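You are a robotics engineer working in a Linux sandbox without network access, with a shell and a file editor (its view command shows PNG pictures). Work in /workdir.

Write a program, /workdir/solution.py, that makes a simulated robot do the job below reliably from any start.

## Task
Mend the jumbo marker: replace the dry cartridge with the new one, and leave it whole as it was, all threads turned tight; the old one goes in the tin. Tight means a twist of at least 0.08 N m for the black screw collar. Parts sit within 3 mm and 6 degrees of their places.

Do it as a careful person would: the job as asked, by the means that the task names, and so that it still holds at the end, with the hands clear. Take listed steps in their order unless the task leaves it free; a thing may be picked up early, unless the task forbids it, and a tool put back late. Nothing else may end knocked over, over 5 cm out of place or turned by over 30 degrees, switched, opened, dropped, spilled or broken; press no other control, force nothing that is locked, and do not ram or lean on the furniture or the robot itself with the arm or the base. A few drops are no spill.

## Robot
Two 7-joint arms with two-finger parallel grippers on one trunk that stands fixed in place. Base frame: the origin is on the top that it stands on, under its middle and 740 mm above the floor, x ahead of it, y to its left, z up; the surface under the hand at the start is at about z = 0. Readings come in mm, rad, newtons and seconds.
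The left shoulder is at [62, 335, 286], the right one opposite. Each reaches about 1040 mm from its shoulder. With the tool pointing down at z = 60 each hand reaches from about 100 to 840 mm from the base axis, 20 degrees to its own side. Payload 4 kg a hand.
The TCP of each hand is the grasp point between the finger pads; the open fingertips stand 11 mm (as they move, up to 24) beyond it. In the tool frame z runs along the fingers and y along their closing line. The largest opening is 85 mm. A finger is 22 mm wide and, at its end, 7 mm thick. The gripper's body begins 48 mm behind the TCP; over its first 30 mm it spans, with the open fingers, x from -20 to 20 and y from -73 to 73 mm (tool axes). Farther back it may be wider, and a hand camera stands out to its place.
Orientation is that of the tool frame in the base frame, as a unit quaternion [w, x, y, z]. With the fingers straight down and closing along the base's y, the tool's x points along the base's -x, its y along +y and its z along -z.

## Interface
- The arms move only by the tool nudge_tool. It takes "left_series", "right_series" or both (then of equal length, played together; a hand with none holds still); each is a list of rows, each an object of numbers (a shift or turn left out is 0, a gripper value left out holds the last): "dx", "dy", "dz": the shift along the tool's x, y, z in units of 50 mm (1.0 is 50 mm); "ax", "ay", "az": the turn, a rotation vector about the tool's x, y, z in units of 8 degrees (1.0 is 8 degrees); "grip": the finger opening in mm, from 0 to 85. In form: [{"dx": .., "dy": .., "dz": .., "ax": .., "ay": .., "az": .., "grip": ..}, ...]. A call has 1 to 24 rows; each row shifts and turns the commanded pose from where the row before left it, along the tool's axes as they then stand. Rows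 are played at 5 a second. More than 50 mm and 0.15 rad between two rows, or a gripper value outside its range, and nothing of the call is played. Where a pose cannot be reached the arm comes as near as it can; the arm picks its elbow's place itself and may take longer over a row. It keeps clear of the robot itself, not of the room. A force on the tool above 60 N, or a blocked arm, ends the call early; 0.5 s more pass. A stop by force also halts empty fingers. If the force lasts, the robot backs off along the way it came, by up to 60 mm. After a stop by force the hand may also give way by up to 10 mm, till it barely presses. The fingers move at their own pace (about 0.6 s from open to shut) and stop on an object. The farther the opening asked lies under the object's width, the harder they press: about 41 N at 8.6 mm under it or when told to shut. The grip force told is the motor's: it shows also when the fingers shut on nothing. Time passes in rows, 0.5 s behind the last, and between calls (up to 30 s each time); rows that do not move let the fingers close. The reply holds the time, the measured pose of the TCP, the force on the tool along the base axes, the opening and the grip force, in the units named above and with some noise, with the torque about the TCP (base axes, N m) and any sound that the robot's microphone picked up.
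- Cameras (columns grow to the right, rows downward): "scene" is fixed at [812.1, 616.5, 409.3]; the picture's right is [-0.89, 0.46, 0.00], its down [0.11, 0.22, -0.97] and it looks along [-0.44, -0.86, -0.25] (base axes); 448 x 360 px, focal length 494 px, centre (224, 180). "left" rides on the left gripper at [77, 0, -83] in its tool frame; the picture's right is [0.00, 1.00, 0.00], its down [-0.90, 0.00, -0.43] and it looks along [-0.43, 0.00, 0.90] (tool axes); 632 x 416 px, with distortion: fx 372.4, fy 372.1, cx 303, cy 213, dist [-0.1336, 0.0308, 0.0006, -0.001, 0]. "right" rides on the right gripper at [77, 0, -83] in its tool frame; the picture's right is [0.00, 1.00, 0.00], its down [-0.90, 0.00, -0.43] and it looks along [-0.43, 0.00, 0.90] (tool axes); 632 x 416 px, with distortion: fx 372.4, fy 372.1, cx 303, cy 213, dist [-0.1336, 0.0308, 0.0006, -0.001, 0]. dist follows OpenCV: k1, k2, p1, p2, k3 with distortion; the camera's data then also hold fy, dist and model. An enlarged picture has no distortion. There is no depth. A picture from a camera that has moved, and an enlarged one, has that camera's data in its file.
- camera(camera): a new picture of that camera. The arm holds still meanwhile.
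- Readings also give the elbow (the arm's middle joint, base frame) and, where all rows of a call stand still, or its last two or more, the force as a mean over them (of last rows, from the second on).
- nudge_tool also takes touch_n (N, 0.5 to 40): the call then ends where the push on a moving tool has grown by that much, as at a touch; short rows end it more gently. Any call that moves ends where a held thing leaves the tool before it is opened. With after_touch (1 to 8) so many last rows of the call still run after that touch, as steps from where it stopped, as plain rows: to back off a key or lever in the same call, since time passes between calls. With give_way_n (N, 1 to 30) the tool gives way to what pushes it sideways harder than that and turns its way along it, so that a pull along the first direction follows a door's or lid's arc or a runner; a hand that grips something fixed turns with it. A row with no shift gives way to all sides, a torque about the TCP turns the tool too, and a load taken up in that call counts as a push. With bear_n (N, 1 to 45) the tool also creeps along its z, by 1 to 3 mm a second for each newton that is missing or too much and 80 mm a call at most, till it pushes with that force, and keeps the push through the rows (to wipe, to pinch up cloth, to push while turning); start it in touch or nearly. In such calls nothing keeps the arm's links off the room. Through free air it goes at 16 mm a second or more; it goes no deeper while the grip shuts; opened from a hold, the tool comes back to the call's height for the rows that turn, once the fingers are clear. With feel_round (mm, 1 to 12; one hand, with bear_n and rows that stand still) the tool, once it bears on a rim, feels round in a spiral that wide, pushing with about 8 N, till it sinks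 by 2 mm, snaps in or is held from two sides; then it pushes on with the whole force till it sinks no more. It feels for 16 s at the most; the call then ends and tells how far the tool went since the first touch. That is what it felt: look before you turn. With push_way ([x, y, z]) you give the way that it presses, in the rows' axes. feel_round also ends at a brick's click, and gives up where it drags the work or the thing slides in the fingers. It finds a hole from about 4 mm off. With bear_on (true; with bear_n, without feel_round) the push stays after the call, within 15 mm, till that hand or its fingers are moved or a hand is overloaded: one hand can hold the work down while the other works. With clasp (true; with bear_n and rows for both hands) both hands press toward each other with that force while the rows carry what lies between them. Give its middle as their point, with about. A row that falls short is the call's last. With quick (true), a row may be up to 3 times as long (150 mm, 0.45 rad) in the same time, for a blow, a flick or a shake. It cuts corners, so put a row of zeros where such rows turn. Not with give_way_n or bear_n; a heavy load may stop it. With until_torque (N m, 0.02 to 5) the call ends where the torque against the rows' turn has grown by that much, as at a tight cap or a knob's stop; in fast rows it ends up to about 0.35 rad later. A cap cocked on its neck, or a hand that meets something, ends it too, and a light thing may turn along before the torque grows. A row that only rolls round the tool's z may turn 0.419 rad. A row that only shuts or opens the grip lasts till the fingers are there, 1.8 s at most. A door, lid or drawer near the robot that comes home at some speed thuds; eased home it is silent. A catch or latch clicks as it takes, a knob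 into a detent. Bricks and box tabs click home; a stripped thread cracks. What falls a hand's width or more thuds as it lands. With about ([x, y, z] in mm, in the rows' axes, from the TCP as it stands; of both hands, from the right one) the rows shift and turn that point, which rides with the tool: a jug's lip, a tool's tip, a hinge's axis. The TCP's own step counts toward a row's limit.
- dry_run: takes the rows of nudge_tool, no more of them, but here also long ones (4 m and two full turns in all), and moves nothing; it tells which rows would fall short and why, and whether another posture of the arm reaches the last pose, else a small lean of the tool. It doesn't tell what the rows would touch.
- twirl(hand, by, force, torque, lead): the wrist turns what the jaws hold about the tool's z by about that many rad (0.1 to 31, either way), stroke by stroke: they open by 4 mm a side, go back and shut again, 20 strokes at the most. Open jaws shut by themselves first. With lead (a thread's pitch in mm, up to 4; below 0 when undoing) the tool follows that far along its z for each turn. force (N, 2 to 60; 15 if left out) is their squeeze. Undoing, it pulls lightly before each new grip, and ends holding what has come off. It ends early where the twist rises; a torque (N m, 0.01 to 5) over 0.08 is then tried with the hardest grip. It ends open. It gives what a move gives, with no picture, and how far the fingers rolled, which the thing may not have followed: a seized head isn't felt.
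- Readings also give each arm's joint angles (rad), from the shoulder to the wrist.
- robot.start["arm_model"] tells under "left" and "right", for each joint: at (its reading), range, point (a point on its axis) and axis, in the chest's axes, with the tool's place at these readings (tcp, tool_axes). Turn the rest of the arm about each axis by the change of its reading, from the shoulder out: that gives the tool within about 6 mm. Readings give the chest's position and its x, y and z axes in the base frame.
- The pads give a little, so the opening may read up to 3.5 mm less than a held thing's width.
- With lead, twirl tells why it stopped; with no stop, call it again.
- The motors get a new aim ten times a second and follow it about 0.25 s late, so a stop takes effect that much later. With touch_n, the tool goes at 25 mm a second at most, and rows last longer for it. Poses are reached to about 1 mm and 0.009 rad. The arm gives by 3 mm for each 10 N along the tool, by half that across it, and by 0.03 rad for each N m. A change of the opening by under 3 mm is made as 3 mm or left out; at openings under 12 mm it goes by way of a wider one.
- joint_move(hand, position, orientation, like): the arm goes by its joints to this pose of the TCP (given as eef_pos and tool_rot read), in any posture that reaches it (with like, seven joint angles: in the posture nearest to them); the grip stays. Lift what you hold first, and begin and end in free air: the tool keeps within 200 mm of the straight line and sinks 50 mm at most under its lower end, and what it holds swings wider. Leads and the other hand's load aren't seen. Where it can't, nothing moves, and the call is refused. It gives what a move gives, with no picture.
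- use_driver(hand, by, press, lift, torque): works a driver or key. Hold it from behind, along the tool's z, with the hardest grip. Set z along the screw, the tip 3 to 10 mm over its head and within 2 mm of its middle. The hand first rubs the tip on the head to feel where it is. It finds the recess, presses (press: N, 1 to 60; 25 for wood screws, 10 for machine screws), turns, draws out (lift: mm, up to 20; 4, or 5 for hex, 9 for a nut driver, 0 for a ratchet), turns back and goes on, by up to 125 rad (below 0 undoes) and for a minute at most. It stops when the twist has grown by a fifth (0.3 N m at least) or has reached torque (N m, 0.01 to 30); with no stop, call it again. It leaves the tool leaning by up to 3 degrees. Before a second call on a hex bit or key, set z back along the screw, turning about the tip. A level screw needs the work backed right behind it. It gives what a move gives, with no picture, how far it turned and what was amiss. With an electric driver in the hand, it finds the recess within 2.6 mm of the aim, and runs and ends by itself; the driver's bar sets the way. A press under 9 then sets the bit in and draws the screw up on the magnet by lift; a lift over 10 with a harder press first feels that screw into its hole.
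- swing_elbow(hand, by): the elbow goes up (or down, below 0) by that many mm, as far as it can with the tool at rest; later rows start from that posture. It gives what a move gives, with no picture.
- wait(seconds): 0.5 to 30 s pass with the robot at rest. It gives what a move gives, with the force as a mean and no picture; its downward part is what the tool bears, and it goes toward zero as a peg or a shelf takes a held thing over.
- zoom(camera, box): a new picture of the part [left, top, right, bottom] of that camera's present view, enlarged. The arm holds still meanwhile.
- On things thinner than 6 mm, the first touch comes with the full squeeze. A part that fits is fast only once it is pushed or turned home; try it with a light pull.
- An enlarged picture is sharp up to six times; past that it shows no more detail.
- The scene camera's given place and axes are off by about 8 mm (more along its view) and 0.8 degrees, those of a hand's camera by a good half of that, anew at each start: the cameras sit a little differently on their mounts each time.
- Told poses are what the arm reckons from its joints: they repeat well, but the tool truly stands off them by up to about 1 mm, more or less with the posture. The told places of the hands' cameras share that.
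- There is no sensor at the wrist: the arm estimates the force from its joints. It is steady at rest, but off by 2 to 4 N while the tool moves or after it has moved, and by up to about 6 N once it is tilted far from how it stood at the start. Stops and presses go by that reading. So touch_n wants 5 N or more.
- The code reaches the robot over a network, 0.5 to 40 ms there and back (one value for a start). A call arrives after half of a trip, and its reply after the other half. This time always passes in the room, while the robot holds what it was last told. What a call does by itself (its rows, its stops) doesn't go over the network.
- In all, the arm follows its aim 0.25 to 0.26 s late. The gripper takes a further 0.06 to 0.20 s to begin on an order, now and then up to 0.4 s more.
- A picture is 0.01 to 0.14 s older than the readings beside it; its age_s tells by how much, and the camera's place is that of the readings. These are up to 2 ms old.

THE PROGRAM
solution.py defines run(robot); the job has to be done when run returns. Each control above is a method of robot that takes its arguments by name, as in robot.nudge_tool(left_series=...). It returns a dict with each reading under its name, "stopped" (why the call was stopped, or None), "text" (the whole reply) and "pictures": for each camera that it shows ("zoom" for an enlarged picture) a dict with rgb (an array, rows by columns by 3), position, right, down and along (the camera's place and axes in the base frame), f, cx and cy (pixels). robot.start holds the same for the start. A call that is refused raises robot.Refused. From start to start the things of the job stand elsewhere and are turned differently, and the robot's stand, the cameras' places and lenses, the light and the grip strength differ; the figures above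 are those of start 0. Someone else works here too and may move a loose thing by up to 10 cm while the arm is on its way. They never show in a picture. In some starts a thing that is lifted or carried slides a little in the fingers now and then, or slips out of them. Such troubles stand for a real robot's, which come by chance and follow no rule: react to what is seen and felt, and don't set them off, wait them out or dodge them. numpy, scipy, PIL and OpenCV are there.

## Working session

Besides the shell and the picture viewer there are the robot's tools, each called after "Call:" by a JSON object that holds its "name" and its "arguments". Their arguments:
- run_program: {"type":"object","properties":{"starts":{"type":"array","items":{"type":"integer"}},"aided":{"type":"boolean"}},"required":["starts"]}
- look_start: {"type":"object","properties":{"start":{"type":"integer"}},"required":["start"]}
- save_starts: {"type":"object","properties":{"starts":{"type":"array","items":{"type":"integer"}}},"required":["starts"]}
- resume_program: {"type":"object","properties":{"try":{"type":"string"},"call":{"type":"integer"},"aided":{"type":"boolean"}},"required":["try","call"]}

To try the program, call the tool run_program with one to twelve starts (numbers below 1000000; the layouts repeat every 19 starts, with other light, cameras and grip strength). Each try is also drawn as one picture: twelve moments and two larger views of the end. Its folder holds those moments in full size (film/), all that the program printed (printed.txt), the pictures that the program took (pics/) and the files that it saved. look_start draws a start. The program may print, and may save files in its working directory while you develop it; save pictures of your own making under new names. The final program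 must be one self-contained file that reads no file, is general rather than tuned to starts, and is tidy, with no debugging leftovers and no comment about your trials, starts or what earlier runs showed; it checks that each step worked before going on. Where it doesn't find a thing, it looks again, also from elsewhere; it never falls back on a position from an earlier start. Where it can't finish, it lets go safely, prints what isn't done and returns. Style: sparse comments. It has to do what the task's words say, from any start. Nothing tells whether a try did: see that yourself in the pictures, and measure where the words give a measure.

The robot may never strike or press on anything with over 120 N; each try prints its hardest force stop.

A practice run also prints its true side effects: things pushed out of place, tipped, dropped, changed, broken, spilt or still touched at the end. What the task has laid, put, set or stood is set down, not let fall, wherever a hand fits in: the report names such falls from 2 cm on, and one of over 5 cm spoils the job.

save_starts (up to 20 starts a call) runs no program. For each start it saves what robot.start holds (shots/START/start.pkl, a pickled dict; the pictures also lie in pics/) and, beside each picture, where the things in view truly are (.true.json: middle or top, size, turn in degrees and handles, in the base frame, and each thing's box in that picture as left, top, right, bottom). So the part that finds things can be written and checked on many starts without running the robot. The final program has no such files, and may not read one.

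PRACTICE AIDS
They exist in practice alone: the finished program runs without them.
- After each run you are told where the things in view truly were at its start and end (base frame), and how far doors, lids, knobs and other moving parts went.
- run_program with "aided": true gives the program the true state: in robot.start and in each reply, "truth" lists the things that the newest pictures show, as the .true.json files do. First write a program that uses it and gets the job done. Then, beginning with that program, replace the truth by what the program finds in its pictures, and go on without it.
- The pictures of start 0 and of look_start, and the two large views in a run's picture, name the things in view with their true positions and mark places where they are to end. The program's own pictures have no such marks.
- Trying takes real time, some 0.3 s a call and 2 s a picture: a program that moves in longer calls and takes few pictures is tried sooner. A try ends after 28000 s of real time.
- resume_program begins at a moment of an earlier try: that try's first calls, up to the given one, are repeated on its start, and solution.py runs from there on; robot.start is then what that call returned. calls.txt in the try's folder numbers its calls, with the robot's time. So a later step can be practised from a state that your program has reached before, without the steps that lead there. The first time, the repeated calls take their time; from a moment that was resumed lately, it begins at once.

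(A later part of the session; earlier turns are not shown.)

Call:
{"name": "run_program", "arguments": {"starts": [300,301,302,303,304,305,306,307,308,309,310,311]}}

```text
start 300: the program ran to its end; ended at 510 s after 383 calls; force stops 0; side effects: none; picture: runs/042_start300/film.png
truly, at the start (base frame, mm): cartridge middle [424.0, 170.0, 69.0], turned 90.0 degrees; black screw collar middle [430.0, 0.0, 122.0], turned 90.0 degrees; jumbo marker cap middle [430.0, 0.0, 150.0], turned 90.0 degrees; tin top [460.0, -210.0, 13.0], turned 90.0 degrees; jumbo marker barrel middle [430.0, 0.0, 63.0], turned 90.0 degrees; refill work board middle [460.0, 0.0, 22.0], turned 90.0 degrees; jumbo marker leaflet middle [177.0, 16.0, 133.0], turned 93.0 degrees; tin middle [460.0, -210.0, 23.0], turned 90.0 degrees
truly, at the end (base frame, mm): black screw collar middle [430.0, -1.0, 122.0], turned -152.0 degrees; jumbo marker cap middle [430.0, -1.0, 150.0], turned 90.0 degrees; dry cartridge middle [456.0, -210.0, 23.0], turned 17.0 degrees; tin top [460.0, -211.0, 13.0], turned 90.0 degrees; jumbo marker barrel middle [430.0, -1.0, 63.0], turned 88.0 degrees; tin middle [460.0, -211.0, 23.0], turned 90.0 degrees; refill work board middle [460.0, -1.0, 22.0], turned 90.0 degrees; jumbo marker leaflet middle [177.0, 16.0, 133.0], turned 93.0 degrees

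start 301: the program ran to its end; ended at 595 s after 446 calls; force stops 0; side effects: none; picture: runs/042_start301/film.png
truly, at the start (base frame, mm): cartridge middle [424.0, 170.0, 69.0], turned 90.0 degrees; black screw collar middle [430.0, 0.0, 122.0], turned 90.0 degrees; jumbo marker cap middle [430.0, 0.0, 150.0], turned 90.0 degrees; tin top [460.0, -210.0, 13.0], turned 90.0 degrees; jumbo marker barrel middle [430.0, 0.0, 63.0], turned 90.0 degrees; tin middle [460.0, -210.0, 23.0], turned 90.0 degrees; jumbo marker leaflet middle [175.0, -2.0, 133.0], turned 88.0 degrees; refill work board middle [460.0, 0.0, 22.0], turned 90.0 degrees
truly, at the end (base frame, mm): black screw collar middle [430.0, 0.0, 122.0], turned -152.0 degrees; jumbo marker cap middle [430.0, 0.0, 150.0], turned 90.0 degrees; dry cartridge middle [461.0, -209.0, 23.0], turned 22.0 degrees; tin top [460.0, -210.0, 13.0], turned 90.0 degrees; jumbo marker barrel middle [430.0, 0.0, 63.0], turned 87.0 degrees; tin middle [460.0, -210.0, 23.0], turned 90.0 degrees; refill work board middle [460.0, 0.0, 22.0], turned 90.0 degrees; jumbo marker leaflet middle [175.0, -2.0, 133.0], turned 88.0 degrees

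start 302: the program ran to its end; ended at 521 s after 374 calls; force stops 0; side effects: none; picture: runs/042_start302/film.png
truly, at the start (base frame, mm): cartridge middle [491.0, 174.0, 69.0], turned 45.0 degrees; black screw collar middle [375.0, 49.0, 122.0], turned 45.0 degrees; jumbo marker cap middle [375.0, 49.0, 150.0], turned 45.0 degrees; tin top [247.0, -120.0, 13.0], turned 45.0 degrees; jumbo marker leaflet middle [274.0, 297.0, 133.0], turned 43.0 degrees; jumbo marker barrel middle [375.0, 49.0, 63.0], turned 45.0 degrees; refill work board middle [396.0, 28.0, 22.0], turned 45.0 degrees
truly, at the end (base frame, mm): black screw collar middle [374.0, 49.0, 122.0], turned 148.0 degrees; jumbo marker cap middle [374.0, 49.0, 150.0], turned 46.0 degrees; dry cartridge middle [253.0, -124.0, 23.0], turned -26.0 degrees; tin top [247.0, -120.0, 13.0], turned 45.0 degrees; jumbo marker barrel middle [374.0, 49.0, 63.0], turned 31.0 degrees; refill work board middle [396.0, 28.0, 22.0], turned 45.0 degrees; tin middle [247.0, -120.0, 23.0], turned 45.0 degrees; jumbo marker leaflet middle [274.0, 297.0, 133.0], turned 43.0 degrees

start 303: the program ran to its end; ended at 510 s after 396 calls; force stops 0; side effects: none; picture: runs/042_start303/film.png
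truly, at the start (base frame, mm): cartridge middle [424.0, 120.0, 69.0], turned 90.0 degrees; black screw collar middle [430.0, -50.0, 122.0], turned 90.0 degrees; jumbo marker cap middle [430.0, -50.0, 150.0], turned 90.0 degrees; tin top [460.0, -260.0, 13.0], turned 90.0 degrees; tin middle [460.0, -260.0, 23.0], turned 90.0 degrees; jumbo marker barrel middle [430.0, -50.0, 63.0], turned 90.0 degrees; jumbo marker leaflet middle [180.0, 2.0, 133.0], turned 92.0 degrees; refill work board middle [460.0, -50.0, 22.0], turned 90.0 degrees
truly, at the end (base frame, mm): black screw collar middle [430.0, -51.0, 122.0], turned -153.0 degrees; jumbo marker cap middle [430.0, -51.0, 150.0], turned 90.0 degrees; dry cartridge middle [460.0, -260.0, 23.0], turned 18.0 degrees; tin top [460.0, -261.0, 13.0], turned 90.0 degrees; jumbo marker barrel middle [430.0, -51.0, 63.0], turned 88.0 degrees; tin middle [460.0, -261.0, 23.0], turned 90.0 degrees; refill work board middle [460.0, -51.0, 22.0], turned 90.0 degrees; jumbo marker leaflet middle [180.0, 2.0, 133.0], turned 92.0 degrees

start 304: the program ran to its end; ended at 497 s after 381 calls; force stops 0; side effects: none; picture: runs/042_start304/film.png
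truly, at the start (base frame, mm): cartridge middle [424.0, 170.0, 69.0], turned 90.0 degrees; black screw collar middle [430.0, 0.0, 122.0], turned 90.0 degrees; jumbo marker cap middle [430.0, 0.0, 150.0], turned 90.0 degrees; tin top [460.0, -210.0, 13.0], turned 90.0 degrees; jumbo marker leaflet middle [184.0, -44.0, 133.0], turned 92.0 degrees; jumbo marker barrel middle [430.0, 0.0, 63.0], turned 90.0 degrees; tin middle [460.0, -210.0, 23.0], turned 90.0 degrees
truly, at the end (base frame, mm): black screw collar middle [431.0, 0.0, 122.0], turned -153.0 degrees; jumbo marker cap middle [431.0, 0.0, 150.0], turned 90.0 degrees; dry cartridge middle [464.0, -208.0, 23.0], turned 22.0 degrees; tin top [460.0, -210.0, 13.0], turned 90.0 degrees; jumbo marker barrel middle [431.0, 0.0, 63.0], turned 88.0 degrees; tin middle [460.0, -210.0, 23.0], turned 90.0 degrees; refill work board middle [460.0, 0.0, 22.0], turned 90.0 degrees; jumbo marker leaflet middle [184.0, -44.0, 133.0], turned 92.0 degrees

start 305: the program ran to its end; ended at 498 s after 382 calls; force stops 0; side effects: none; picture: runs/042_start305/film.png
truly, at the start (base frame, mm): cartridge middle [424.0, 170.0, 69.0], turned 90.0 degrees; black screw collar middle [430.0, 0.0, 122.0], turned 90.0 degrees; jumbo marker cap middle [430.0, 0.0, 150.0], turned 90.0 degrees; tin top [460.0, -210.0, 13.0], turned 90.0 degrees; tin middle [460.0, -210.0, 23.0], turned 90.0 degrees; jumbo marker leaflet middle [184.0, 8.0, 133.0], turned 92.0 degrees; jumbo marker barrel middle [430.0, 0.0, 63.0], turned 90.0 degrees
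truly, at the end (base frame, mm): black screw collar middle [430.0, 0.0, 122.0], turned -152.0 degrees; jumbo marker cap middle [430.0, 0.0, 150.0], turned 90.0 degrees; dry cartridge middle [460.0, -209.0, 23.0], turned 23.0 degrees; tin top [460.0, -210.0, 13.0], turned 90.0 degrees; jumbo marker barrel middle [430.0, 0.0, 63.0], turned 88.0 degrees; tin middle [460.0, -210.0, 23.0], turned 90.0 degrees; refill work board middle [460.0, 0.0, 22.0], turned 90.0 degrees; jumbo marker leaflet middle [184.0, 8.0, 133.0], turned 92.0 degrees

start 306: the program ran to its end; ended at 613 s after 463 calls; force stops 0; side effects: none; picture: runs/042_start306/film.png
truly, at the start (base frame, mm): cartridge middle [474.0, 170.0, 69.0], turned 90.0 degrees; black screw collar middle [480.0, 0.0, 122.0], turned 90.0 degrees; jumbo marker cap middle [480.0, 0.0, 150.0], turned 90.0 degrees; tin top [510.0, -210.0, 13.0], turned 90.0 degrees; jumbo marker leaflet middle [231.0, -30.0, 133.0], turned 88.0 degrees; jumbo marker barrel middle [480.0, 0.0, 63.0], turned 90.0 degrees; tin middle [510.0, -210.0, 23.0], turned 90.0 degrees
truly, at the end (base frame, mm): felt nib middle [480.0, 0.0, 138.0], turned 84.0 degrees; black screw collar middle [480.0, 0.0, 122.0], turned -151.0 degrees; jumbo marker cap middle [480.0, 0.0, 150.0], turned -61.0 degrees; dry cartridge middle [510.0, -208.0, 23.0], turned 22.0 degrees; tin top [510.0, -210.0, 13.0], turned 90.0 degrees; jumbo marker barrel middle [480.0, 0.0, 63.0], turned 88.0 degrees; tin middle [510.0, -210.0, 23.0], turned 90.0 degrees; refill work board middle [510.0, 0.0, 22.0], turned 90.0 degrees; jumbo marker leaflet middle [231.0, -30.0, 133.0], turned 88.0 degrees

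start 307: the program ran to its end; ended at 516 s after 392 calls; force stops 0; side effects: none; picture: runs/042_start307/film.png
truly, at the start (base frame, mm): cartridge middle [424.0, 170.0, 69.0], turned 90.0 degrees; black screw collar middle [430.0, 0.0, 122.0], turned 90.0 degrees; jumbo marker cap middle [430.0, 0.0, 150.0], turned 90.0 degrees; tin top [460.0, -210.0, 13.0], turned 90.0 degrees; jumbo marker barrel middle [430.0, 0.0, 63.0], turned 90.0 degrees; tin middle [460.0, -210.0, 23.0], turned 90.0 degrees; refill work board middle [460.0, 0.0, 22.0], turned 90.0 degrees; jumbo marker leaflet middle [178.0, -26.0, 133.0], turned 93.0 degrees
truly, at the end (base frame, mm): black screw collar middle [430.0, -1.0, 122.0], turned -149.0 degrees; jumbo marker cap middle [430.0, -1.0, 150.0], turned 90.0 degrees; dry cartridge middle [461.0, -211.0, 23.0], turned 22.0 degrees; tin top [460.0, -210.0, 13.0], turned 90.0 degrees; jumbo marker barrel middle [430.0, -1.0, 63.0], turned 90.0 degrees; tin middle [460.0, -210.0, 23.0], turned 90.0 degrees; refill work board middle [460.0, 0.0, 22.0], turned 90.0 degrees; jumbo marker leaflet middle [178.0, -26.0, 133.0], turned 93.0 degrees

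start 308: the program ran to its end; ended at 497 s after 388 calls; force stops 0; side effects: none; picture: runs/042_start308/film.png
truly, at the start (base frame, mm): cartridge middle [424.0, 170.0, 69.0], turned 90.0 degrees; black screw collar middle [430.0, 0.0, 122.0], turned 90.0 degrees; jumbo marker cap middle [430.0, 0.0, 150.0], turned 90.0 degrees; tin top [460.0, -210.0, 13.0], turned 90.0 degrees; tin middle [460.0, -210.0, 23.0], turned 90.0 degrees; jumbo marker barrel middle [430.0, 0.0, 63.0], turned 90.0 degrees; refill work board middle [460.0, 0.0, 22.0], turned 90.0 degrees; jumbo marker leaflet middle [175.0, -43.0, 133.0], turned 87.0 degrees
truly, at the end (base frame, mm): black screw collar middle [430.0, -1.0, 122.0], turned -152.0 degrees; jumbo marker cap middle [430.0, -1.0, 150.0], turned 90.0 degrees; dry cartridge middle [460.0, -213.0, 23.0], turned 22.0 degrees; tin top [460.0, -211.0, 13.0], turned 90.0 degrees; jumbo marker barrel middle [430.0, -1.0, 63.0], turned 87.0 degrees; tin middle [460.0, -211.0, 23.0], turned 90.0 degrees; refill work board middle [460.0, -1.0, 22.0], turned 90.0 degrees; jumbo marker leaflet middle [175.0, -43.0, 133.0], turned 87.0 degrees

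start 309: the program ran to its end; ended at 524 s after 398 calls; force stops 0; side effects: none; picture: runs/042_start309/film.png
truly, at the start (base frame, mm): cartridge middle [424.0, 220.0, 69.0], turned 90.0 degrees; black screw collar middle [430.0, 50.0, 122.0], turned 90.0 degrees; jumbo marker cap middle [430.0, 50.0, 150.0], turned 90.0 degrees; tin top [460.0, -160.0, 13.0], turned 90.0 degrees; jumbo marker barrel middle [430.0, 50.0, 63.0], turned 90.0 degrees; jumbo marker leaflet middle [183.0, 52.0, 133.0], turned 92.0 degrees; refill work board middle [460.0, 50.0, 22.0], turned 90.0 degrees; tin middle [460.0, -160.0, 23.0], turned 90.0 degrees
truly, at the end (base frame, mm): black screw collar middle [431.0, 49.0, 122.0], turned -157.0 degrees; jumbo marker cap middle [431.0, 49.0, 150.0], turned 90.0 degrees; dry cartridge middle [460.0, -162.0, 23.0], turned 18.0 degrees; tin top [461.0, -160.0, 13.0], turned 90.0 degrees; jumbo marker barrel middle [431.0, 49.0, 63.0], turned 83.0 degrees; tin middle [461.0, -160.0, 23.0], turned 90.0 degrees; refill work board middle [461.0, 50.0, 22.0], turned 90.0 degrees; jumbo marker leaflet middle [183.0, 52.0, 133.0], turned 92.0 degrees

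start 310: the program ran to its end; ended at 573 s after 437 calls; force stops 0; side effects: none; picture: runs/042_start310/film.png
truly, at the start (base frame, mm): cartridge middle [424.0, 220.0, 69.0], turned 90.0 degrees; black screw collar middle [430.0, 50.0, 122.0], turned 90.0 degrees; jumbo marker cap middle [430.0, 50.0, 150.0], turned 90.0 degrees; tin top [460.0, -160.0, 13.0], turned 90.0 degrees; tin middle [460.0, -160.0, 23.0], turned 90.0 degrees; jumbo marker barrel middle [430.0, 50.0, 63.0], turned 90.0 degrees; refill work board middle [460.0, 50.0, 22.0], turned 90.0 degrees; jumbo marker leaflet middle [180.0, 9.0, 133.0], turned 87.0 degrees
truly, at the end (base frame, mm): black screw collar middle [429.0, 50.0, 122.0], turned 178.0 degrees; jumbo marker cap middle [429.0, 50.0, 150.0], turned 91.0 degrees; dry cartridge middle [460.0, -161.0, 23.0], turned 22.0 degrees; tin top [460.0, -160.0, 13.0], turned 90.0 degrees; jumbo marker barrel middle [429.0, 50.0, 63.0], turned 84.0 degrees; tin middle [460.0, -160.0, 23.0], turned 90.0 degrees; refill work board middle [460.0, 50.0, 22.0], turned 90.0 degrees; jumbo marker leaflet middle [180.0, 9.0, 133.0], turned 87.0 degrees

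start 311: the program ran to its end; ended at 517 s after 388 calls; force stops 0; side effects: none; picture: runs/042_start311/film.png
truly, at the start (base frame, mm): cartridge middle [474.0, 170.0, 69.0], turned 90.0 degrees; black screw collar middle [480.0, 0.0, 122.0], turned 90.0 degrees; jumbo marker cap middle [480.0, 0.0, 150.0], turned 90.0 degrees; tin top [510.0, -210.0, 13.0], turned 90.0 degrees; tin middle [510.0, -210.0, 23.0], turned 90.0 degrees; jumbo marker barrel middle [480.0, 0.0, 63.0], turned 90.0 degrees; jumbo marker leaflet middle [229.0, -17.0, 133.0], turned 88.0 degrees; refill work board middle [510.0, 0.0, 22.0], turned 90.0 degrees
truly, at the end (base frame, mm): black screw collar middle [479.0, -1.0, 122.0], turned -154.0 degrees; jumbo marker cap middle [479.0, -1.0, 150.0], turned 90.0 degrees; dry cartridge middle [510.0, -211.0, 23.0], turned 22.0 degrees; tin top [509.0, -211.0, 13.0], turned 90.0 degrees; jumbo marker barrel middle [479.0, -1.0, 63.0], turned 88.0 degrees; tin middle [509.0, -211.0, 23.0], turned 90.0 degrees; refill work board middle [509.0, -1.0, 22.0], turned 90.0 degrees; jumbo marker leaflet middle [229.0, -17.0, 133.0], turned 88.0 degrees
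```

```bash
cd /workdir; md5sum solution.py final.py; ls runs | tail -14; for d in runs/042_start3*; do echo "== $d: $(wc -l < $d/calls.txt) calls; printed: $(wc -c < $d/printed.txt)"; cat $d/printed.txt | head -10; done
```

```text
9d26a38f39fb823183234f6a423d3a3f  solution.py
9d26a38f39fb823183234f6a423d3a3f  final.py
041_start3
041_start55
042_start300
042_start301
042_start302
042_start303
042_start304
042_start305
042_start306
042_start307
042_start308
042_start309
042_start310
042_start311
== runs/042_start300: 383 calls; printed: 0
== runs/042_start301: 446 calls; printed: 0
== runs/042_start302: 374 calls; printed: 0
== runs/042_start303: 396 calls; printed: 0
== runs/042_start304: 381 calls; printed: 0
== runs/042_start305: 382 calls; printed: 0
== runs/042_start306: 463 calls; printed: 0
== runs/042_start307: 392 calls; printed: 0
== runs/042_start308: 388 calls; printed: 0
== runs/042_start309: 398 calls; printed: 0
== runs/042_start310: 437 calls; printed: 0
== runs/042_start311: 388 calls; printed: 0
```

```bash
cd /workdir; ls runs/042_start301; head -30 runs/042_start301/calls.txt | cut -c1-260
```

```text
calls.txt
film
film.png
pics
printed.txt
solution.py
1 1.2 s nudge_tool
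2 1.2 s camera
3 1.4 s dry_run
4 2.5 s nudge_tool
5 2.6 s camera
6 2.8 s dry_run
7 5.5 s nudge_tool
8 5.5 s camera
9 5.7 s dry_run
10 7.8 s nudge_tool
11 7.9 s camera
12 8.1 s dry_run
13 10.3 s nudge_tool
14 10.3 s camera
15 10.7 s dry_run
16 12.6 s nudge_tool
17 12.7 s camera
18 13.1 s dry_run
19 19.0 s nudge_tool
20 19.0 s camera
21 20.3 s nudge_tool
22 20.4 s dry_run
23 22.1 s nudge_tool
24 33.4 s joint_move
25 33.4 s camera
26 35.0 s nudge_tool
27 35.0 s camera
28 36.8 s nudge_tool
29 36.9 s camera
30 38.3 s nudge_tool
```

```bash
cd /workdir; for d in runs/042_start3*; do echo "== $d"; awk '{print $4}' $d/calls.txt | sort | uniq -c | tr '\n' ' '; echo; grep -v -E '^[0-9]+ [0-9.]+ s [a-z_]+$' $d/calls.txt | cut -c1-200; done
```

```text
== runs/042_start300
     61 camera      51 dry_run       2 joint_move     267 nudge_tool       2 twirl 
== runs/042_start301
     68 camera      67 dry_run       5 joint_move     300 nudge_tool       2 twirl       4 zoom 
== runs/042_start302
     61 camera      51 dry_run       2 joint_move     258 nudge_tool       2 twirl 
== runs/042_start303
     61 camera      51 dry_run       2 joint_move     280 nudge_tool       2 twirl 
== runs/042_start304
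     61 camera      51 dry_run       2 joint_move     265 nudge_tool       2 twirl 
== runs/042_start305
     61 camera      51 dry_run       2 joint_move     266 nudge_tool       2 twirl 
== runs/042_start306
     68 camera      67 dry_run       5 joint_move     317 nudge_tool       2 twirl       4 zoom 
== runs/042_start307
     61 camera      51 dry_run       2 joint_move     275 nudge_tool       3 twirl 
== runs/042_start308
     61 camera      51 dry_run       2 joint_move     272 nudge_tool       2 twirl 
== runs/042_start309
     61 camera      51 dry_run       2 joint_move     282 nudge_tool       2 twirl 
== runs/042_start310
     70 camera      68 dry_run       5 joint_move     288 nudge_tool       2 twirl       4 zoom 
== runs/042_start311
     61 camera      51 dry_run       2 joint_move     272 nudge_tool       2 twirl 
```

View /workdir/runs/042_start301/film.png

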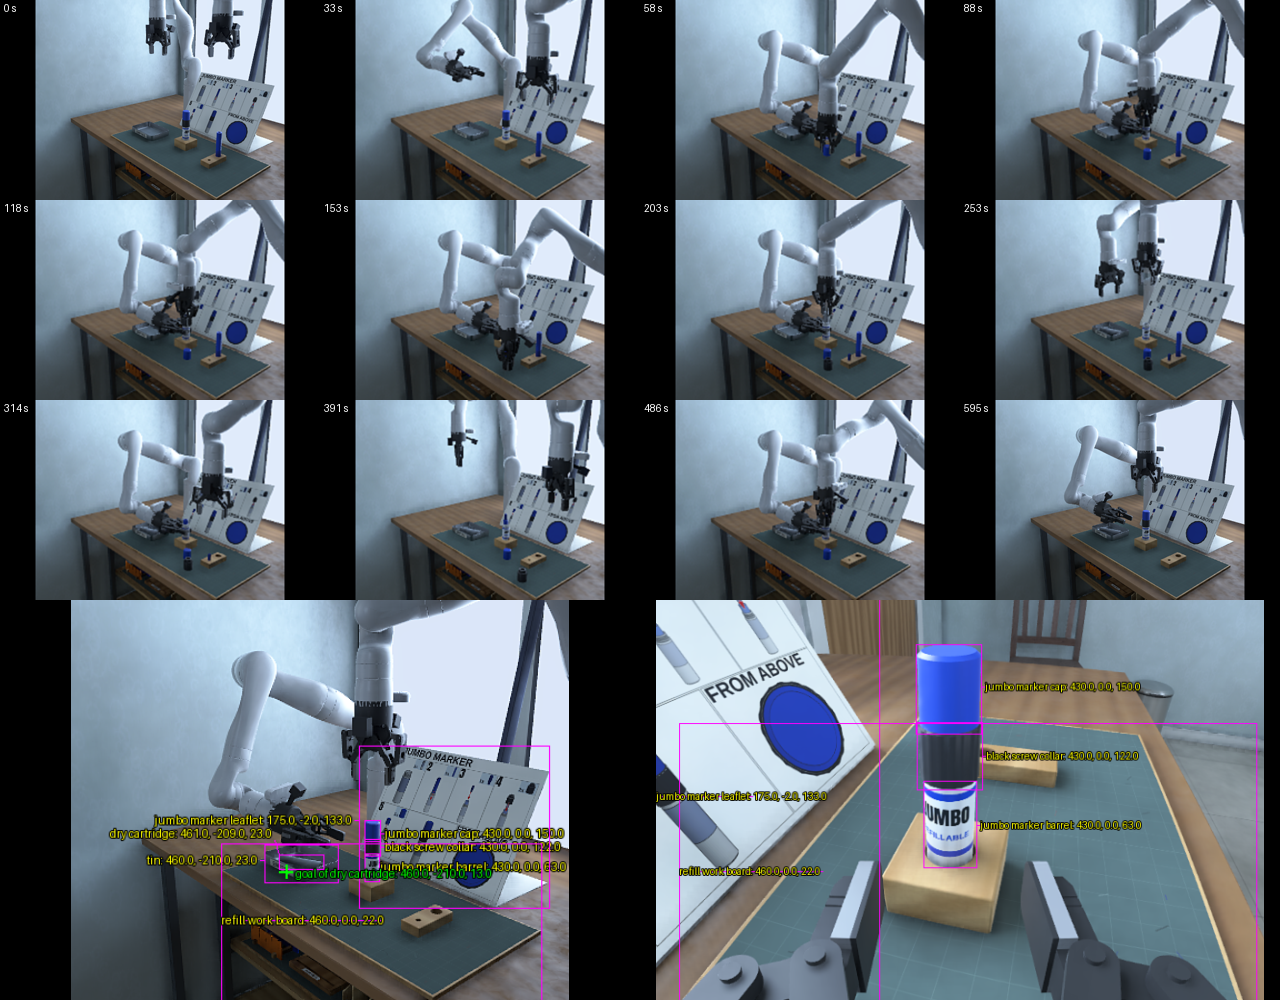

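```bash
cd /workdir; sed -n 1,420p solution.py
```

```text
"""Replaces the dry cartridge of a jumbo marker.

The right hand steadies the barrel in its block while the left takes the marker apart and
builds it up again; the right lays the dry cartridge in the tin. Lengths in mm, angles in degrees.
"""
from collections import namedtuple
from contextlib import suppress
from dataclasses import dataclass
from itertools import islice

import cv2
import numpy as np
from scipy.spatial.transform import Rotation

UP = np.array([0.0, 0.0, 1.0])


class Trouble(Exception):
    """The job cannot go on."""


class Lost(Exception):
    """A part is not where it should be; the arguments are the part and where it last was."""


# ---------------------------------------------------------------- geometry

Pose = namedtuple('Pose', 'middle axis')


def heading(az):
    return np.array([np.cos(np.radians(az)), np.sin(np.radians(az)), 0.0])


def azimuth(v):
    return np.degrees(np.arctan2(v[1], v[0]))


def wrap(angle):
    return (angle + 180) % 360 - 180


def at(p, z):
    return np.array([p[0], p[1], z], float)


def unit(v):
    return v / np.linalg.norm(v)


def turned(degrees):
    return Rotation.from_rotvec(np.radians(degrees)).as_matrix()


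def frame(az, lean=0.0):
    """Tool axes with the fingers down and the camera behind them; lean tips them toward az."""
    u, s, c = heading(az), np.sin(np.radians(lean)), np.cos(np.radians(lean))
    x, z = -u * c - UP * s, u * s - UP * c
    return np.column_stack([x, np.cross(z, x), z])


def placed(points, x, y, yaw=0.0):
    return np.asarray(points, float) @ np.array([heading(yaw), heading(yaw + 90), UP]) + [x, y, 0]


def posed(points, pose):
    side = unit(np.cross(pose.axis, np.eye(3)[np.abs(pose.axis).argmin()]))
    return points @ np.array([side, np.cross(pose.axis, side), pose.axis]) + pose.middle


def lattice(*ticks):
    return np.stack(np.meshgrid(*ticks), -1).reshape(-1, 3).astype(float)


def lathe(*profile, n=48):
    a = np.arange(n) * 2 * np.pi / n
    return np.vstack([np.c_[r * np.cos(a), r * np.sin(a), np.full(n, z)] for r, z in profile])


def slab(a, b, low, high, r=2.2):
    corners = lattice((r - a, a - r), (r - b, b - r), (low + r, high - r))
    ways = np.array([unit(w) for w in lattice(*[(-1, 0, 1)] * 3) if w.any()])
    return (corners[:, None] + r * ways).reshape(-1, 3)


# ---------------------------------------------------------------- the things

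# A convex shape, the colour that sets it off, and the own z above which its outline shows.
# A flat one shows only from the side on which its points run anticlockwise.
Solid = namedtuple('Solid', 'points colour low', defaults=(-np.inf,))


@dataclass(eq=False)
class Part:
    name: str
    solids: list
    kind: str
    length: float
    radius: float
    seat: float     # height of its middle in the whole marker
    rest: int       # how far above the seat it stops when only laid on
    rim: float      # height at which it meets the rest of the marker
    grasp: float    # height of the TCP above its middle
    push: float = 6.0
    shut: float = 0.0
    slack: float = 3.5    # how far above its rest it may stick and still be let go

    def points(self, pose):
        return posed(np.vstack([solid.points for solid in self.solids]), pose)


def cartridge(name, kind):
    solids = [Solid(lathe((9, -56), (10, -54), (10, 55.5), (9.5, 56)), kind), Solid(lathe((4.5, 56)), 'dark')]
    return Part(name, solids, kind, length=112, radius=10, seat=74, rest=36, rim=113, grasp=48, push=32, slack=30)


CAP = Part('cap', [Solid(lathe((15.2, -18), (15.2, 16), (13.2, 18)), 'blue'), Solid(lathe((13, -18))[::-1], 'dark')],
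           'blue', length=36, radius=15.2, seat=150, rest=3, rim=147, grasp=10)
COLLAR = Part('collar', [Solid(lathe((16.3, -20.5), (16.3, 9.5), (15.3, 10.5)), 'black'),
                         Solid(lathe((12, 10.5), (12, 19.5), (11, 20.5)), 'black'), Solid(lathe((6.7, 20.5)), 'dark')],
              'dark', length=41, radius=16.3, seat=121.5, rest=6, rim=147, grasp=5.5)
NIB = Part('nib', [Solid(lathe((6, -8), (6, 10), (5, 14), (3.2, 17.3), (1.5, 18)), 'felt'),
                   Solid(lathe((4, -18), (4, -8)), 'felt')],
           'blue', length=36, radius=6, seat=138, rest=0, rim=130, grasp=19, shut=10)
DRY, NEW = cartridge('dry cartridge', 'light'), cartridge('new cartridge', 'blue')

# Heights, and spots in the board's frame, whose origin is under the marker.
MAT, TIN_FLOOR, STAND_TOP, TIN_RIM, BLOCK_TOP = 9.0, 13.0, 28.8, 37.0, 43.0
SPARE_SPOT, STAND_SPOT, NIB_SPOT, TIN_SPOT = (-6, 170, 69), (20, 170, 0), (46, 170, 0), (30, -210, 0)
TIN_HALF = 80, 55
BLOCK = Solid(slab(35.1, 35.1, MAT, BLOCK_TOP), 'wood', 20)
STAND = Solid(slab(50.1, 22.2, MAT, STAND_TOP) + STAND_SPOT, 'wood', 15)
NIB_HOLE = Solid(lathe((5, STAND_TOP)) + NIB_SPOT, 'dark')


# ---------------------------------------------------------------- vision

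def is_flat(solid):
    return np.ptp(solid.points[:, 2]) == 0


class View:
    """A picture; mount is the camera's error, a shift and a turn in its own axes."""

    def __init__(self, picture, mount=np.zeros(6)):
        self.mount = mount
        self.place = np.array(picture['position'], float)
        self.axes = Rotation.from_matrix([picture[k] for k in ('right', 'down', 'along')]).as_matrix()
        self.focal = np.array([picture['f'], picture.get('fy', picture['f'])])
        self.centre = np.array([picture['cx'], picture['cy']])
        self.dist = picture.get('dist', np.zeros(5))
        self.rgb = picture['rgb'].astype(np.float32)
        r, g, b = self.rgb.transpose(2, 0, 1)
        dark, tint = -(r + g + b) / 3, cv2.GaussianBlur(np.log((r + 15) * (b + 15) / (g + 15) ** 2), (0, 0), 0.8)
        self.colour = {'blue': b - (r + g) / 2, 'felt': 80 * np.log((2 * b + 40) / (r + g + 40)), 'wood': r - b,
                       'dark': dark, 'black': dark + 130 * np.minimum(tint, 0.1), 'light': np.minimum(r, b)}
        r, g, b = cv2.blur(self.rgb, (3, 3)).transpose(2, 0, 1)
        total = r + g + b + 20
        blue = (b - np.maximum(r, g)) / total
        self.kind = {'blue': np.clip(blue / 0.1 - 0.8, 0, 1),
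                     'wood': np.clip((r - b) / total / 0.04, 0, 1),
                     'mat': np.clip((g - r) / total / 0.03 - 0.5, 0, 1) * (blue < 0.08)}
        self.open = np.ones(total.shape, np.float32)

    def project(self, points, mount=None):
        mount = self.mount if mount is None else mount
        d = ((points - self.place) @ self.axes.T - mount[:3]) @ turned(mount[3:])
        depth = np.maximum(d[..., 2], 1.0)
        x, y = d[..., 0] / depth, d[..., 1] / depth
        k1, k2, p1, p2 = self.dist[:4]
        r2 = np.minimum(x * x + y * y, 2)
        k = 1 + k1 * r2 + k2 * r2 * r2
        bent = [x * k + 2 * p1 * x * y + p2 * (r2 + 2 * x * x), y * k + p1 * (r2 + 2 * y * y) + 2 * p2 * x * y]
        return np.stack(bent, -1) * self.focal + self.centre

    def hide(self, points):
        cv2.fillConvexPoly(self.open, cv2.convexHull(np.rint(self.project(points)).astype(np.int32)), 0)

    def sample(self, image, points):
        pixels = self.project(points).astype(np.float32)
        return cv2.remap(image, pixels[..., 0], pixels[..., 1], cv2.INTER_LINEAR)

    def share(self, kind, points):
        """The share of the points, along their last axis but one, that show this kind of surface."""
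        image = self.kind[kind]
        col, row = np.moveaxis(np.rint(self.project(points)).astype(int), -1, 0)
        inside = (col >= 0) & (col < image.shape[1]) & (row >= 0) & (row < image.shape[0])
        return (image[row * inside, col * inside] * inside).mean(-1)

    def faces(self, flat):
        return unit(np.cross(flat[1] - flat[0], flat[2] - flat[1])) @ unit(self.place - flat[0]) > 0.3

    def learn_mat(self, points):
        """Tells colourless things by their tint against that of the mat, on which the points lie."""
        logs = np.log(cv2.GaussianBlur(self.rgb, (0, 0), 1.5) + 8)
        shown = self.sample(self.open * self.kind['mat'], points[None])[0] > 0.5
        tint = np.median(self.sample(logs, points[None, shown])[0] if shown.sum() > 10 else logs.reshape(-1, 3), axis=0)
        r, g, b = (logs - tint).transpose(2, 0, 1)
        grey = ((r + b - 2 * g > 0.07) & (np.abs(r - b) < 0.25)).astype(np.float32)
        self.kind.update(grey=grey, dark=grey * (g < -0.1), light=grey * (g > 0))

    def outline(self, points, mount):
        """Samples of the outline: the weights that make them of the points, their pixels and their outward normals."""
        pixels = self.project(points, mount)
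        first = cv2.convexHull(pixels.astype(np.float32), returnPoints=False)[:, 0]
        second = np.roll(first, -1)
        sides = pixels[second] - pixels[first]
        lengths = np.linalg.norm(sides, axis=1) + 1e-9
        ends = np.r_[0, np.cumsum(lengths)]
        way = np.arange(0, ends[-1], max(3, ends[-1] / 300))
        k = np.searchsorted(ends, way, 'right') - 1
        part = ((way - ends[k]) / lengths[k])[:, None]
        weights = np.eye(len(points))[first[k]] * (1 - part) + np.eye(len(points))[second[k]] * part
        return weights, self.project(weights @ points, mount), sides[k, ::-1] * [1, -1] / lengths[k, None]

    def edges(self, colour, pixels, normals, reach):
        """How far out along each normal the colour falls most steeply, whether it does, and whether that is in view."""
        t = np.arange(-reach - 2, reach + 2.01, 0.5)
        col, row = np.moveaxis(pixels[:, None] + t[:, None] * normals[:, None], -1, 0).astype(np.float32)
        line = cv2.remap(self.colour[colour], col, row, cv2.INTER_LINEAR, borderMode=cv2.BORDER_REPLICATE)
        seen = cv2.remap(self.open, col, row, cv2.INTER_NEAREST)[:, len(t) // 2 - 3:len(t) // 2 + 4].all(1)
        fall = sum(line[:, 4 - k:len(t) - 4 - k] - line[:, 4 + k:len(t) - 4 + k] for k in (1, 2, 3, 4)) / 4
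        k, n = fall[:, 1:-1].argmax(1) + 1, np.arange(len(pixels))
        a, b, c = fall[n, k - 1], fall[n, k], fall[n, k + 1]
        return t[k + 4] + 0.25 * (a - c) / np.minimum(a - 2 * b + c, -1e-6), (b > 7) & (b >= a) & (b >= c), seen

    def marks(self, solids, shapes, span, mount):
        """For each solid: how much of its outline is in view, and the samples of it that have an edge within span mm."""
        outlines = [self.outline(points, mount) for points in shapes]
        for solid, points, (weights, pixels, normals) in zip(solids, shapes, outlines):
            scale = min(max(self.focal[0] / np.linalg.norm(points.mean(0) - self.place), 1.5), 6)
            offset, found, seen = self.edges(solid.colour, pixels, normals, round(span * scale))
            seen &= weights @ solid.points[:, 2] >= solid.low
            if is_flat(solid):
                seen &= self.faces(points)
            for other, (_, rim, outward) in zip(solids, outlines):
                if not is_flat(solid) and other is not solid and other.colour == solid.colour:
                    seen &= ((pixels[:, None] - rim) * outward).sum(-1).max(1) > 0
            found &= seen
            yield seen.sum(), weights[found], (pixels + offset[:, None] * normals)[found], normals[found] / scale


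def fit(views, solids, arrange, guess, spread, reach, mount=False):
    """Fits the outlines of solids, whose points arrange(values) places, to the edges in the views.

    With mount, the first six values are the camera's error. Returns the values, and for each solid
    how much of its outline lies on an edge and how much of it is in view.
    """
    guess, spread = np.array(guess, float), np.array(spread, float)
    values = guess

    def misses(v):
        shapes = arrange(v)
        return [[((view.project(weights @ points, v[:6] if mount else None) - edge) * normals).sum(1)
                 for points, (_, weights, edge, normals) in zip(shapes, found)] for view, found in zip(views, marks)]

    def flat(v):
        return np.concatenate([miss for of_view in misses(v) for miss in of_view])

    for span in [s for s in (20, 14, 9, 6, 4, 2.5, 1.5) if s <= reach]:
        marks = [list(view.marks(solids, arrange(values), span, values[:6] if mount else None)) for view in views]
        miss, sigma = flat(values), max(0.4, span / 4)
        slope = np.column_stack([(flat(values + step) - miss) * 100 for step in np.diag(spread / 100)])
        before, step = (values - guess) / spread, np.zeros(len(values))
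        for _ in range(6):
            weight = 0.25 / (sigma ** 2 + (miss + slope @ step) ** 2)
            step = -np.linalg.solve(slope.T * weight @ slope + np.eye(len(values)), slope.T * weight @ miss + before)
        values = values + step * spread
    hits = np.sum([[(np.abs(miss) < 0.6).sum() for miss in of_view] for of_view in misses(values)], axis=0)
    return values, hits, np.sum([[mark[0] for mark in found] for found in marks], axis=0)


def locate(views, part, guesses, spread, reach=4, floor=-np.inf):
    """The pose near one of the guesses that best explains the views, and the share of the outline that it explains.

    spread tells how far the part may be shifted and turned; what of it stands below floor is hidden.
    """
    best = guesses[0], 0.0
    for guess in guesses:
        solids = [solid._replace(low=floor - guess.middle[2]) for solid in part.solids]
        bodies = [posed(solid.points, guess) - guess.middle for solid in solids]
        values, hits, shown = fit(views, solids, lambda v: [body @ turned(v[3:]).T + guess.middle + v[:3] for body in bodies],
                                  np.zeros(6), spread, reach)
        match = hits.sum() / max(shown.sum(), 20)
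        if match > best[1] + 0.02:
            best = Pose(guess.middle + values[:3], turned(values[3:]) @ guess.axis), match
    return best


def likeness(view, part, guess):
    """How well a view bears out a pose: by the outline, and by whether the part's mouth is darker than its lip."""
    pose, match = locate([view], part, [guess], (2, 2, 1, 1, 1, 3))
    for mouth in filter(is_flat, part.solids):
        if view.faces(posed(mouth.points, pose)):
            radius, z = np.hypot(*mouth.points[0, :2]), mouth.points[0, 2]
            rings = [posed(lathe((r, z)), pose) for r in (radius / 2, radius + 1.3)]
            hole, lip = np.median(view.sample(view.rgb.sum(2) + 1, np.array(rings)), axis=1)
            return match, 3 * np.clip(0.93 - hole / max(lip, 1), -0.07, 0.2)
    return match, 0.0


def spot_board(view):
    """The best guess in one view: a score, the marker's place and the board's yaw."""
    grid = lattice(np.arange(100, 850, 5), np.arange(-500, 500, 5), 0)[:, None]
    score = view.share('blue', grid + np.outer([140, 150, 160], UP))
    grid, score = grid[score > 0.3], score[score > 0.3]
    score *= view.share('wood', grid + lathe((27, BLOCK_TOP), n=12)) * view.share('mat', grid + lathe((75, MAT), n=16))
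    yaws = np.arange(-180, 180, 2.0)
    spare = np.array([placed(SPARE_SPOT + np.outer(range(-19, 52, 14), UP), 0, 0, yaw) for yaw in yaws])
    stand = np.array([placed(STAND_SPOT + lathe((17, STAND_TOP), n=8) * [2.4, 1, 1], 0, 0, yaw) for yaw in yaws])
    best = 0.0, None, None
    for k in np.argsort(-score)[:30]:
        both = score[k] * view.share('blue', grid[k] + spare) * view.share('wood', grid[k] + stand)
        if both.max() > best[0]:
            best = both.max(), grid[k, 0], yaws[both.argmax()]
    return best


def spot_oblong(view, kind, half, height, centre, span):
    """The oblong of this kind and these half sizes that stands out most near centre: score, place and yaw."""
    cell, rim = min(2.5, half[1] / 4), min(14, half[1] + 2)
    ticks = np.arange(-span - half[0] - rim, span + half[0] + rim, cell)
    grid = (lattice(ticks, ticks, 0) + at(centre, height)).reshape(len(ticks), -1, 3)
    plan = view.sample((2 * view.kind[kind] - 1) * view.open, grid)
    near = np.linalg.norm(grid - at(centre, height), axis=-1) < span
    size = int((np.hypot(*half) + rim) / cell) + 1
    x, y = np.meshgrid(*[np.arange(-size, size + 1) * cell] * 2)
    best = -1.0, None, None
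    for yaw in range(0, 180, 4):
        c, s, _ = heading(yaw)
        out = np.maximum(np.abs(x * c + y * s) - half[0], np.abs(y * c - x * s) - half[1])
        inside, ring = out < 0, (out >= 0) & (out < rim)
        score = cv2.filter2D(plan, -1, (inside / inside.sum() - ring / ring.sum()) / 2, borderType=cv2.BORDER_CONSTANT) * near
        if score.max() > best[0]:
            best = score.max(), grid.reshape(-1, 3)[score.argmax()], yaw
    return best


# ---------------------------------------------------------------- motion

Grasp = namedtuple('Grasp', 'place az lean opening')

# Behind the fingers, in tool axes: wrist, the box under it, camera.
WRIST = [((-38, 38), (-45, 45), (-240, -78)), ((-54, -31), (-17, 17), (-123, -85)), ((35, 98), (-25, 25), (-170, -87))]


def fingertip(width):
    return 24 - 13 * (width / 85) ** 2


def fingers(width):
    """The fingers and their linkage as boxes in tool axes."""
    return [((-x, x), (side * width / 2, side * (width / 2 + y)), z) for side in (-1, 1)
            for x, y, z in ((11, 8, (-20, fingertip(width))), (15, 20, (-32, -12)), (20, 34, (-78, -28)))]


def hand_points(width):
    return np.vstack([lattice(*[np.linspace(a, b, int(abs(b - a) / 7) + 2) for a, b in box]) for box in fingers(width) + WRIST])


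def finger_depth(width, lean):
    """How far the fingers reach below the TCP."""
    return fingertip(width) * np.cos(np.radians(lean)) + 11 * abs(np.sin(np.radians(lean)))


class Link:
    """The robot, its newest readings and what it has heard. Any call may find that a hand has lost its part."""

    def __init__(self, robot):
        self.robot, self.state, self.heard = robot, robot.start, ''
        self.arms = Arm(self, 'left'), Arm(self, 'right')

    def call(self, tool, **arguments):
        reply = getattr(self.robot, tool)(**arguments)
        self.state = {**self.state, **reply}
        self.heard += ''.join(line for line in reply['text'].splitlines() if line.startswith('heard'))
        for arm in self.arms:
            if arm.part and (not arm.grips or f'({arm.hand} hand): the held thing left' in reply['text']):
                part, arm.part = arm.part, None
                for each in self.arms:
                    each.sync()
                raise Lost(part, arm.position)
        return reply


class Arm:
    """One hand and its camera. Its orientation is kept as the az and lean of frame()."""

    def __init__(self, link, hand):
        self.link, self.hand = link, hand
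        self.shoulder = link.state['arm_model'][hand]['point'][1]
        self.mount = np.zeros(6)
        self.part = self.in_hand = None
        self.sync(0.0)

    def read(self, name):
        return np.array(self.link.state[f'{self.hand}_{name}'], float)

    @property
    def position(self):
        return self.read('eef_pos')

    @property
    def axes(self):
        return Rotation.from_quat(np.roll(self.read('tool_rot'), -1)).as_matrix()

    @property
    def width(self):
        return float(self.read('width'))

    @property
    def roll(self):
        """How far az lies under the middle of the wrist's range."""
        return np.degrees(self.read('joint angles')[-1]) * (1 if self.hand == 'left' else -1)

    @property
    def twisted(self):
        """Whether the left shoulder or wrist has flipped over, which leaves their joints little range."""
        joints = self.read('joint angles')
        return abs(joints[0]) > 2 or abs(joints[4]) > 1.6 or joints[5] < 0 or self.unrolled < 0
```

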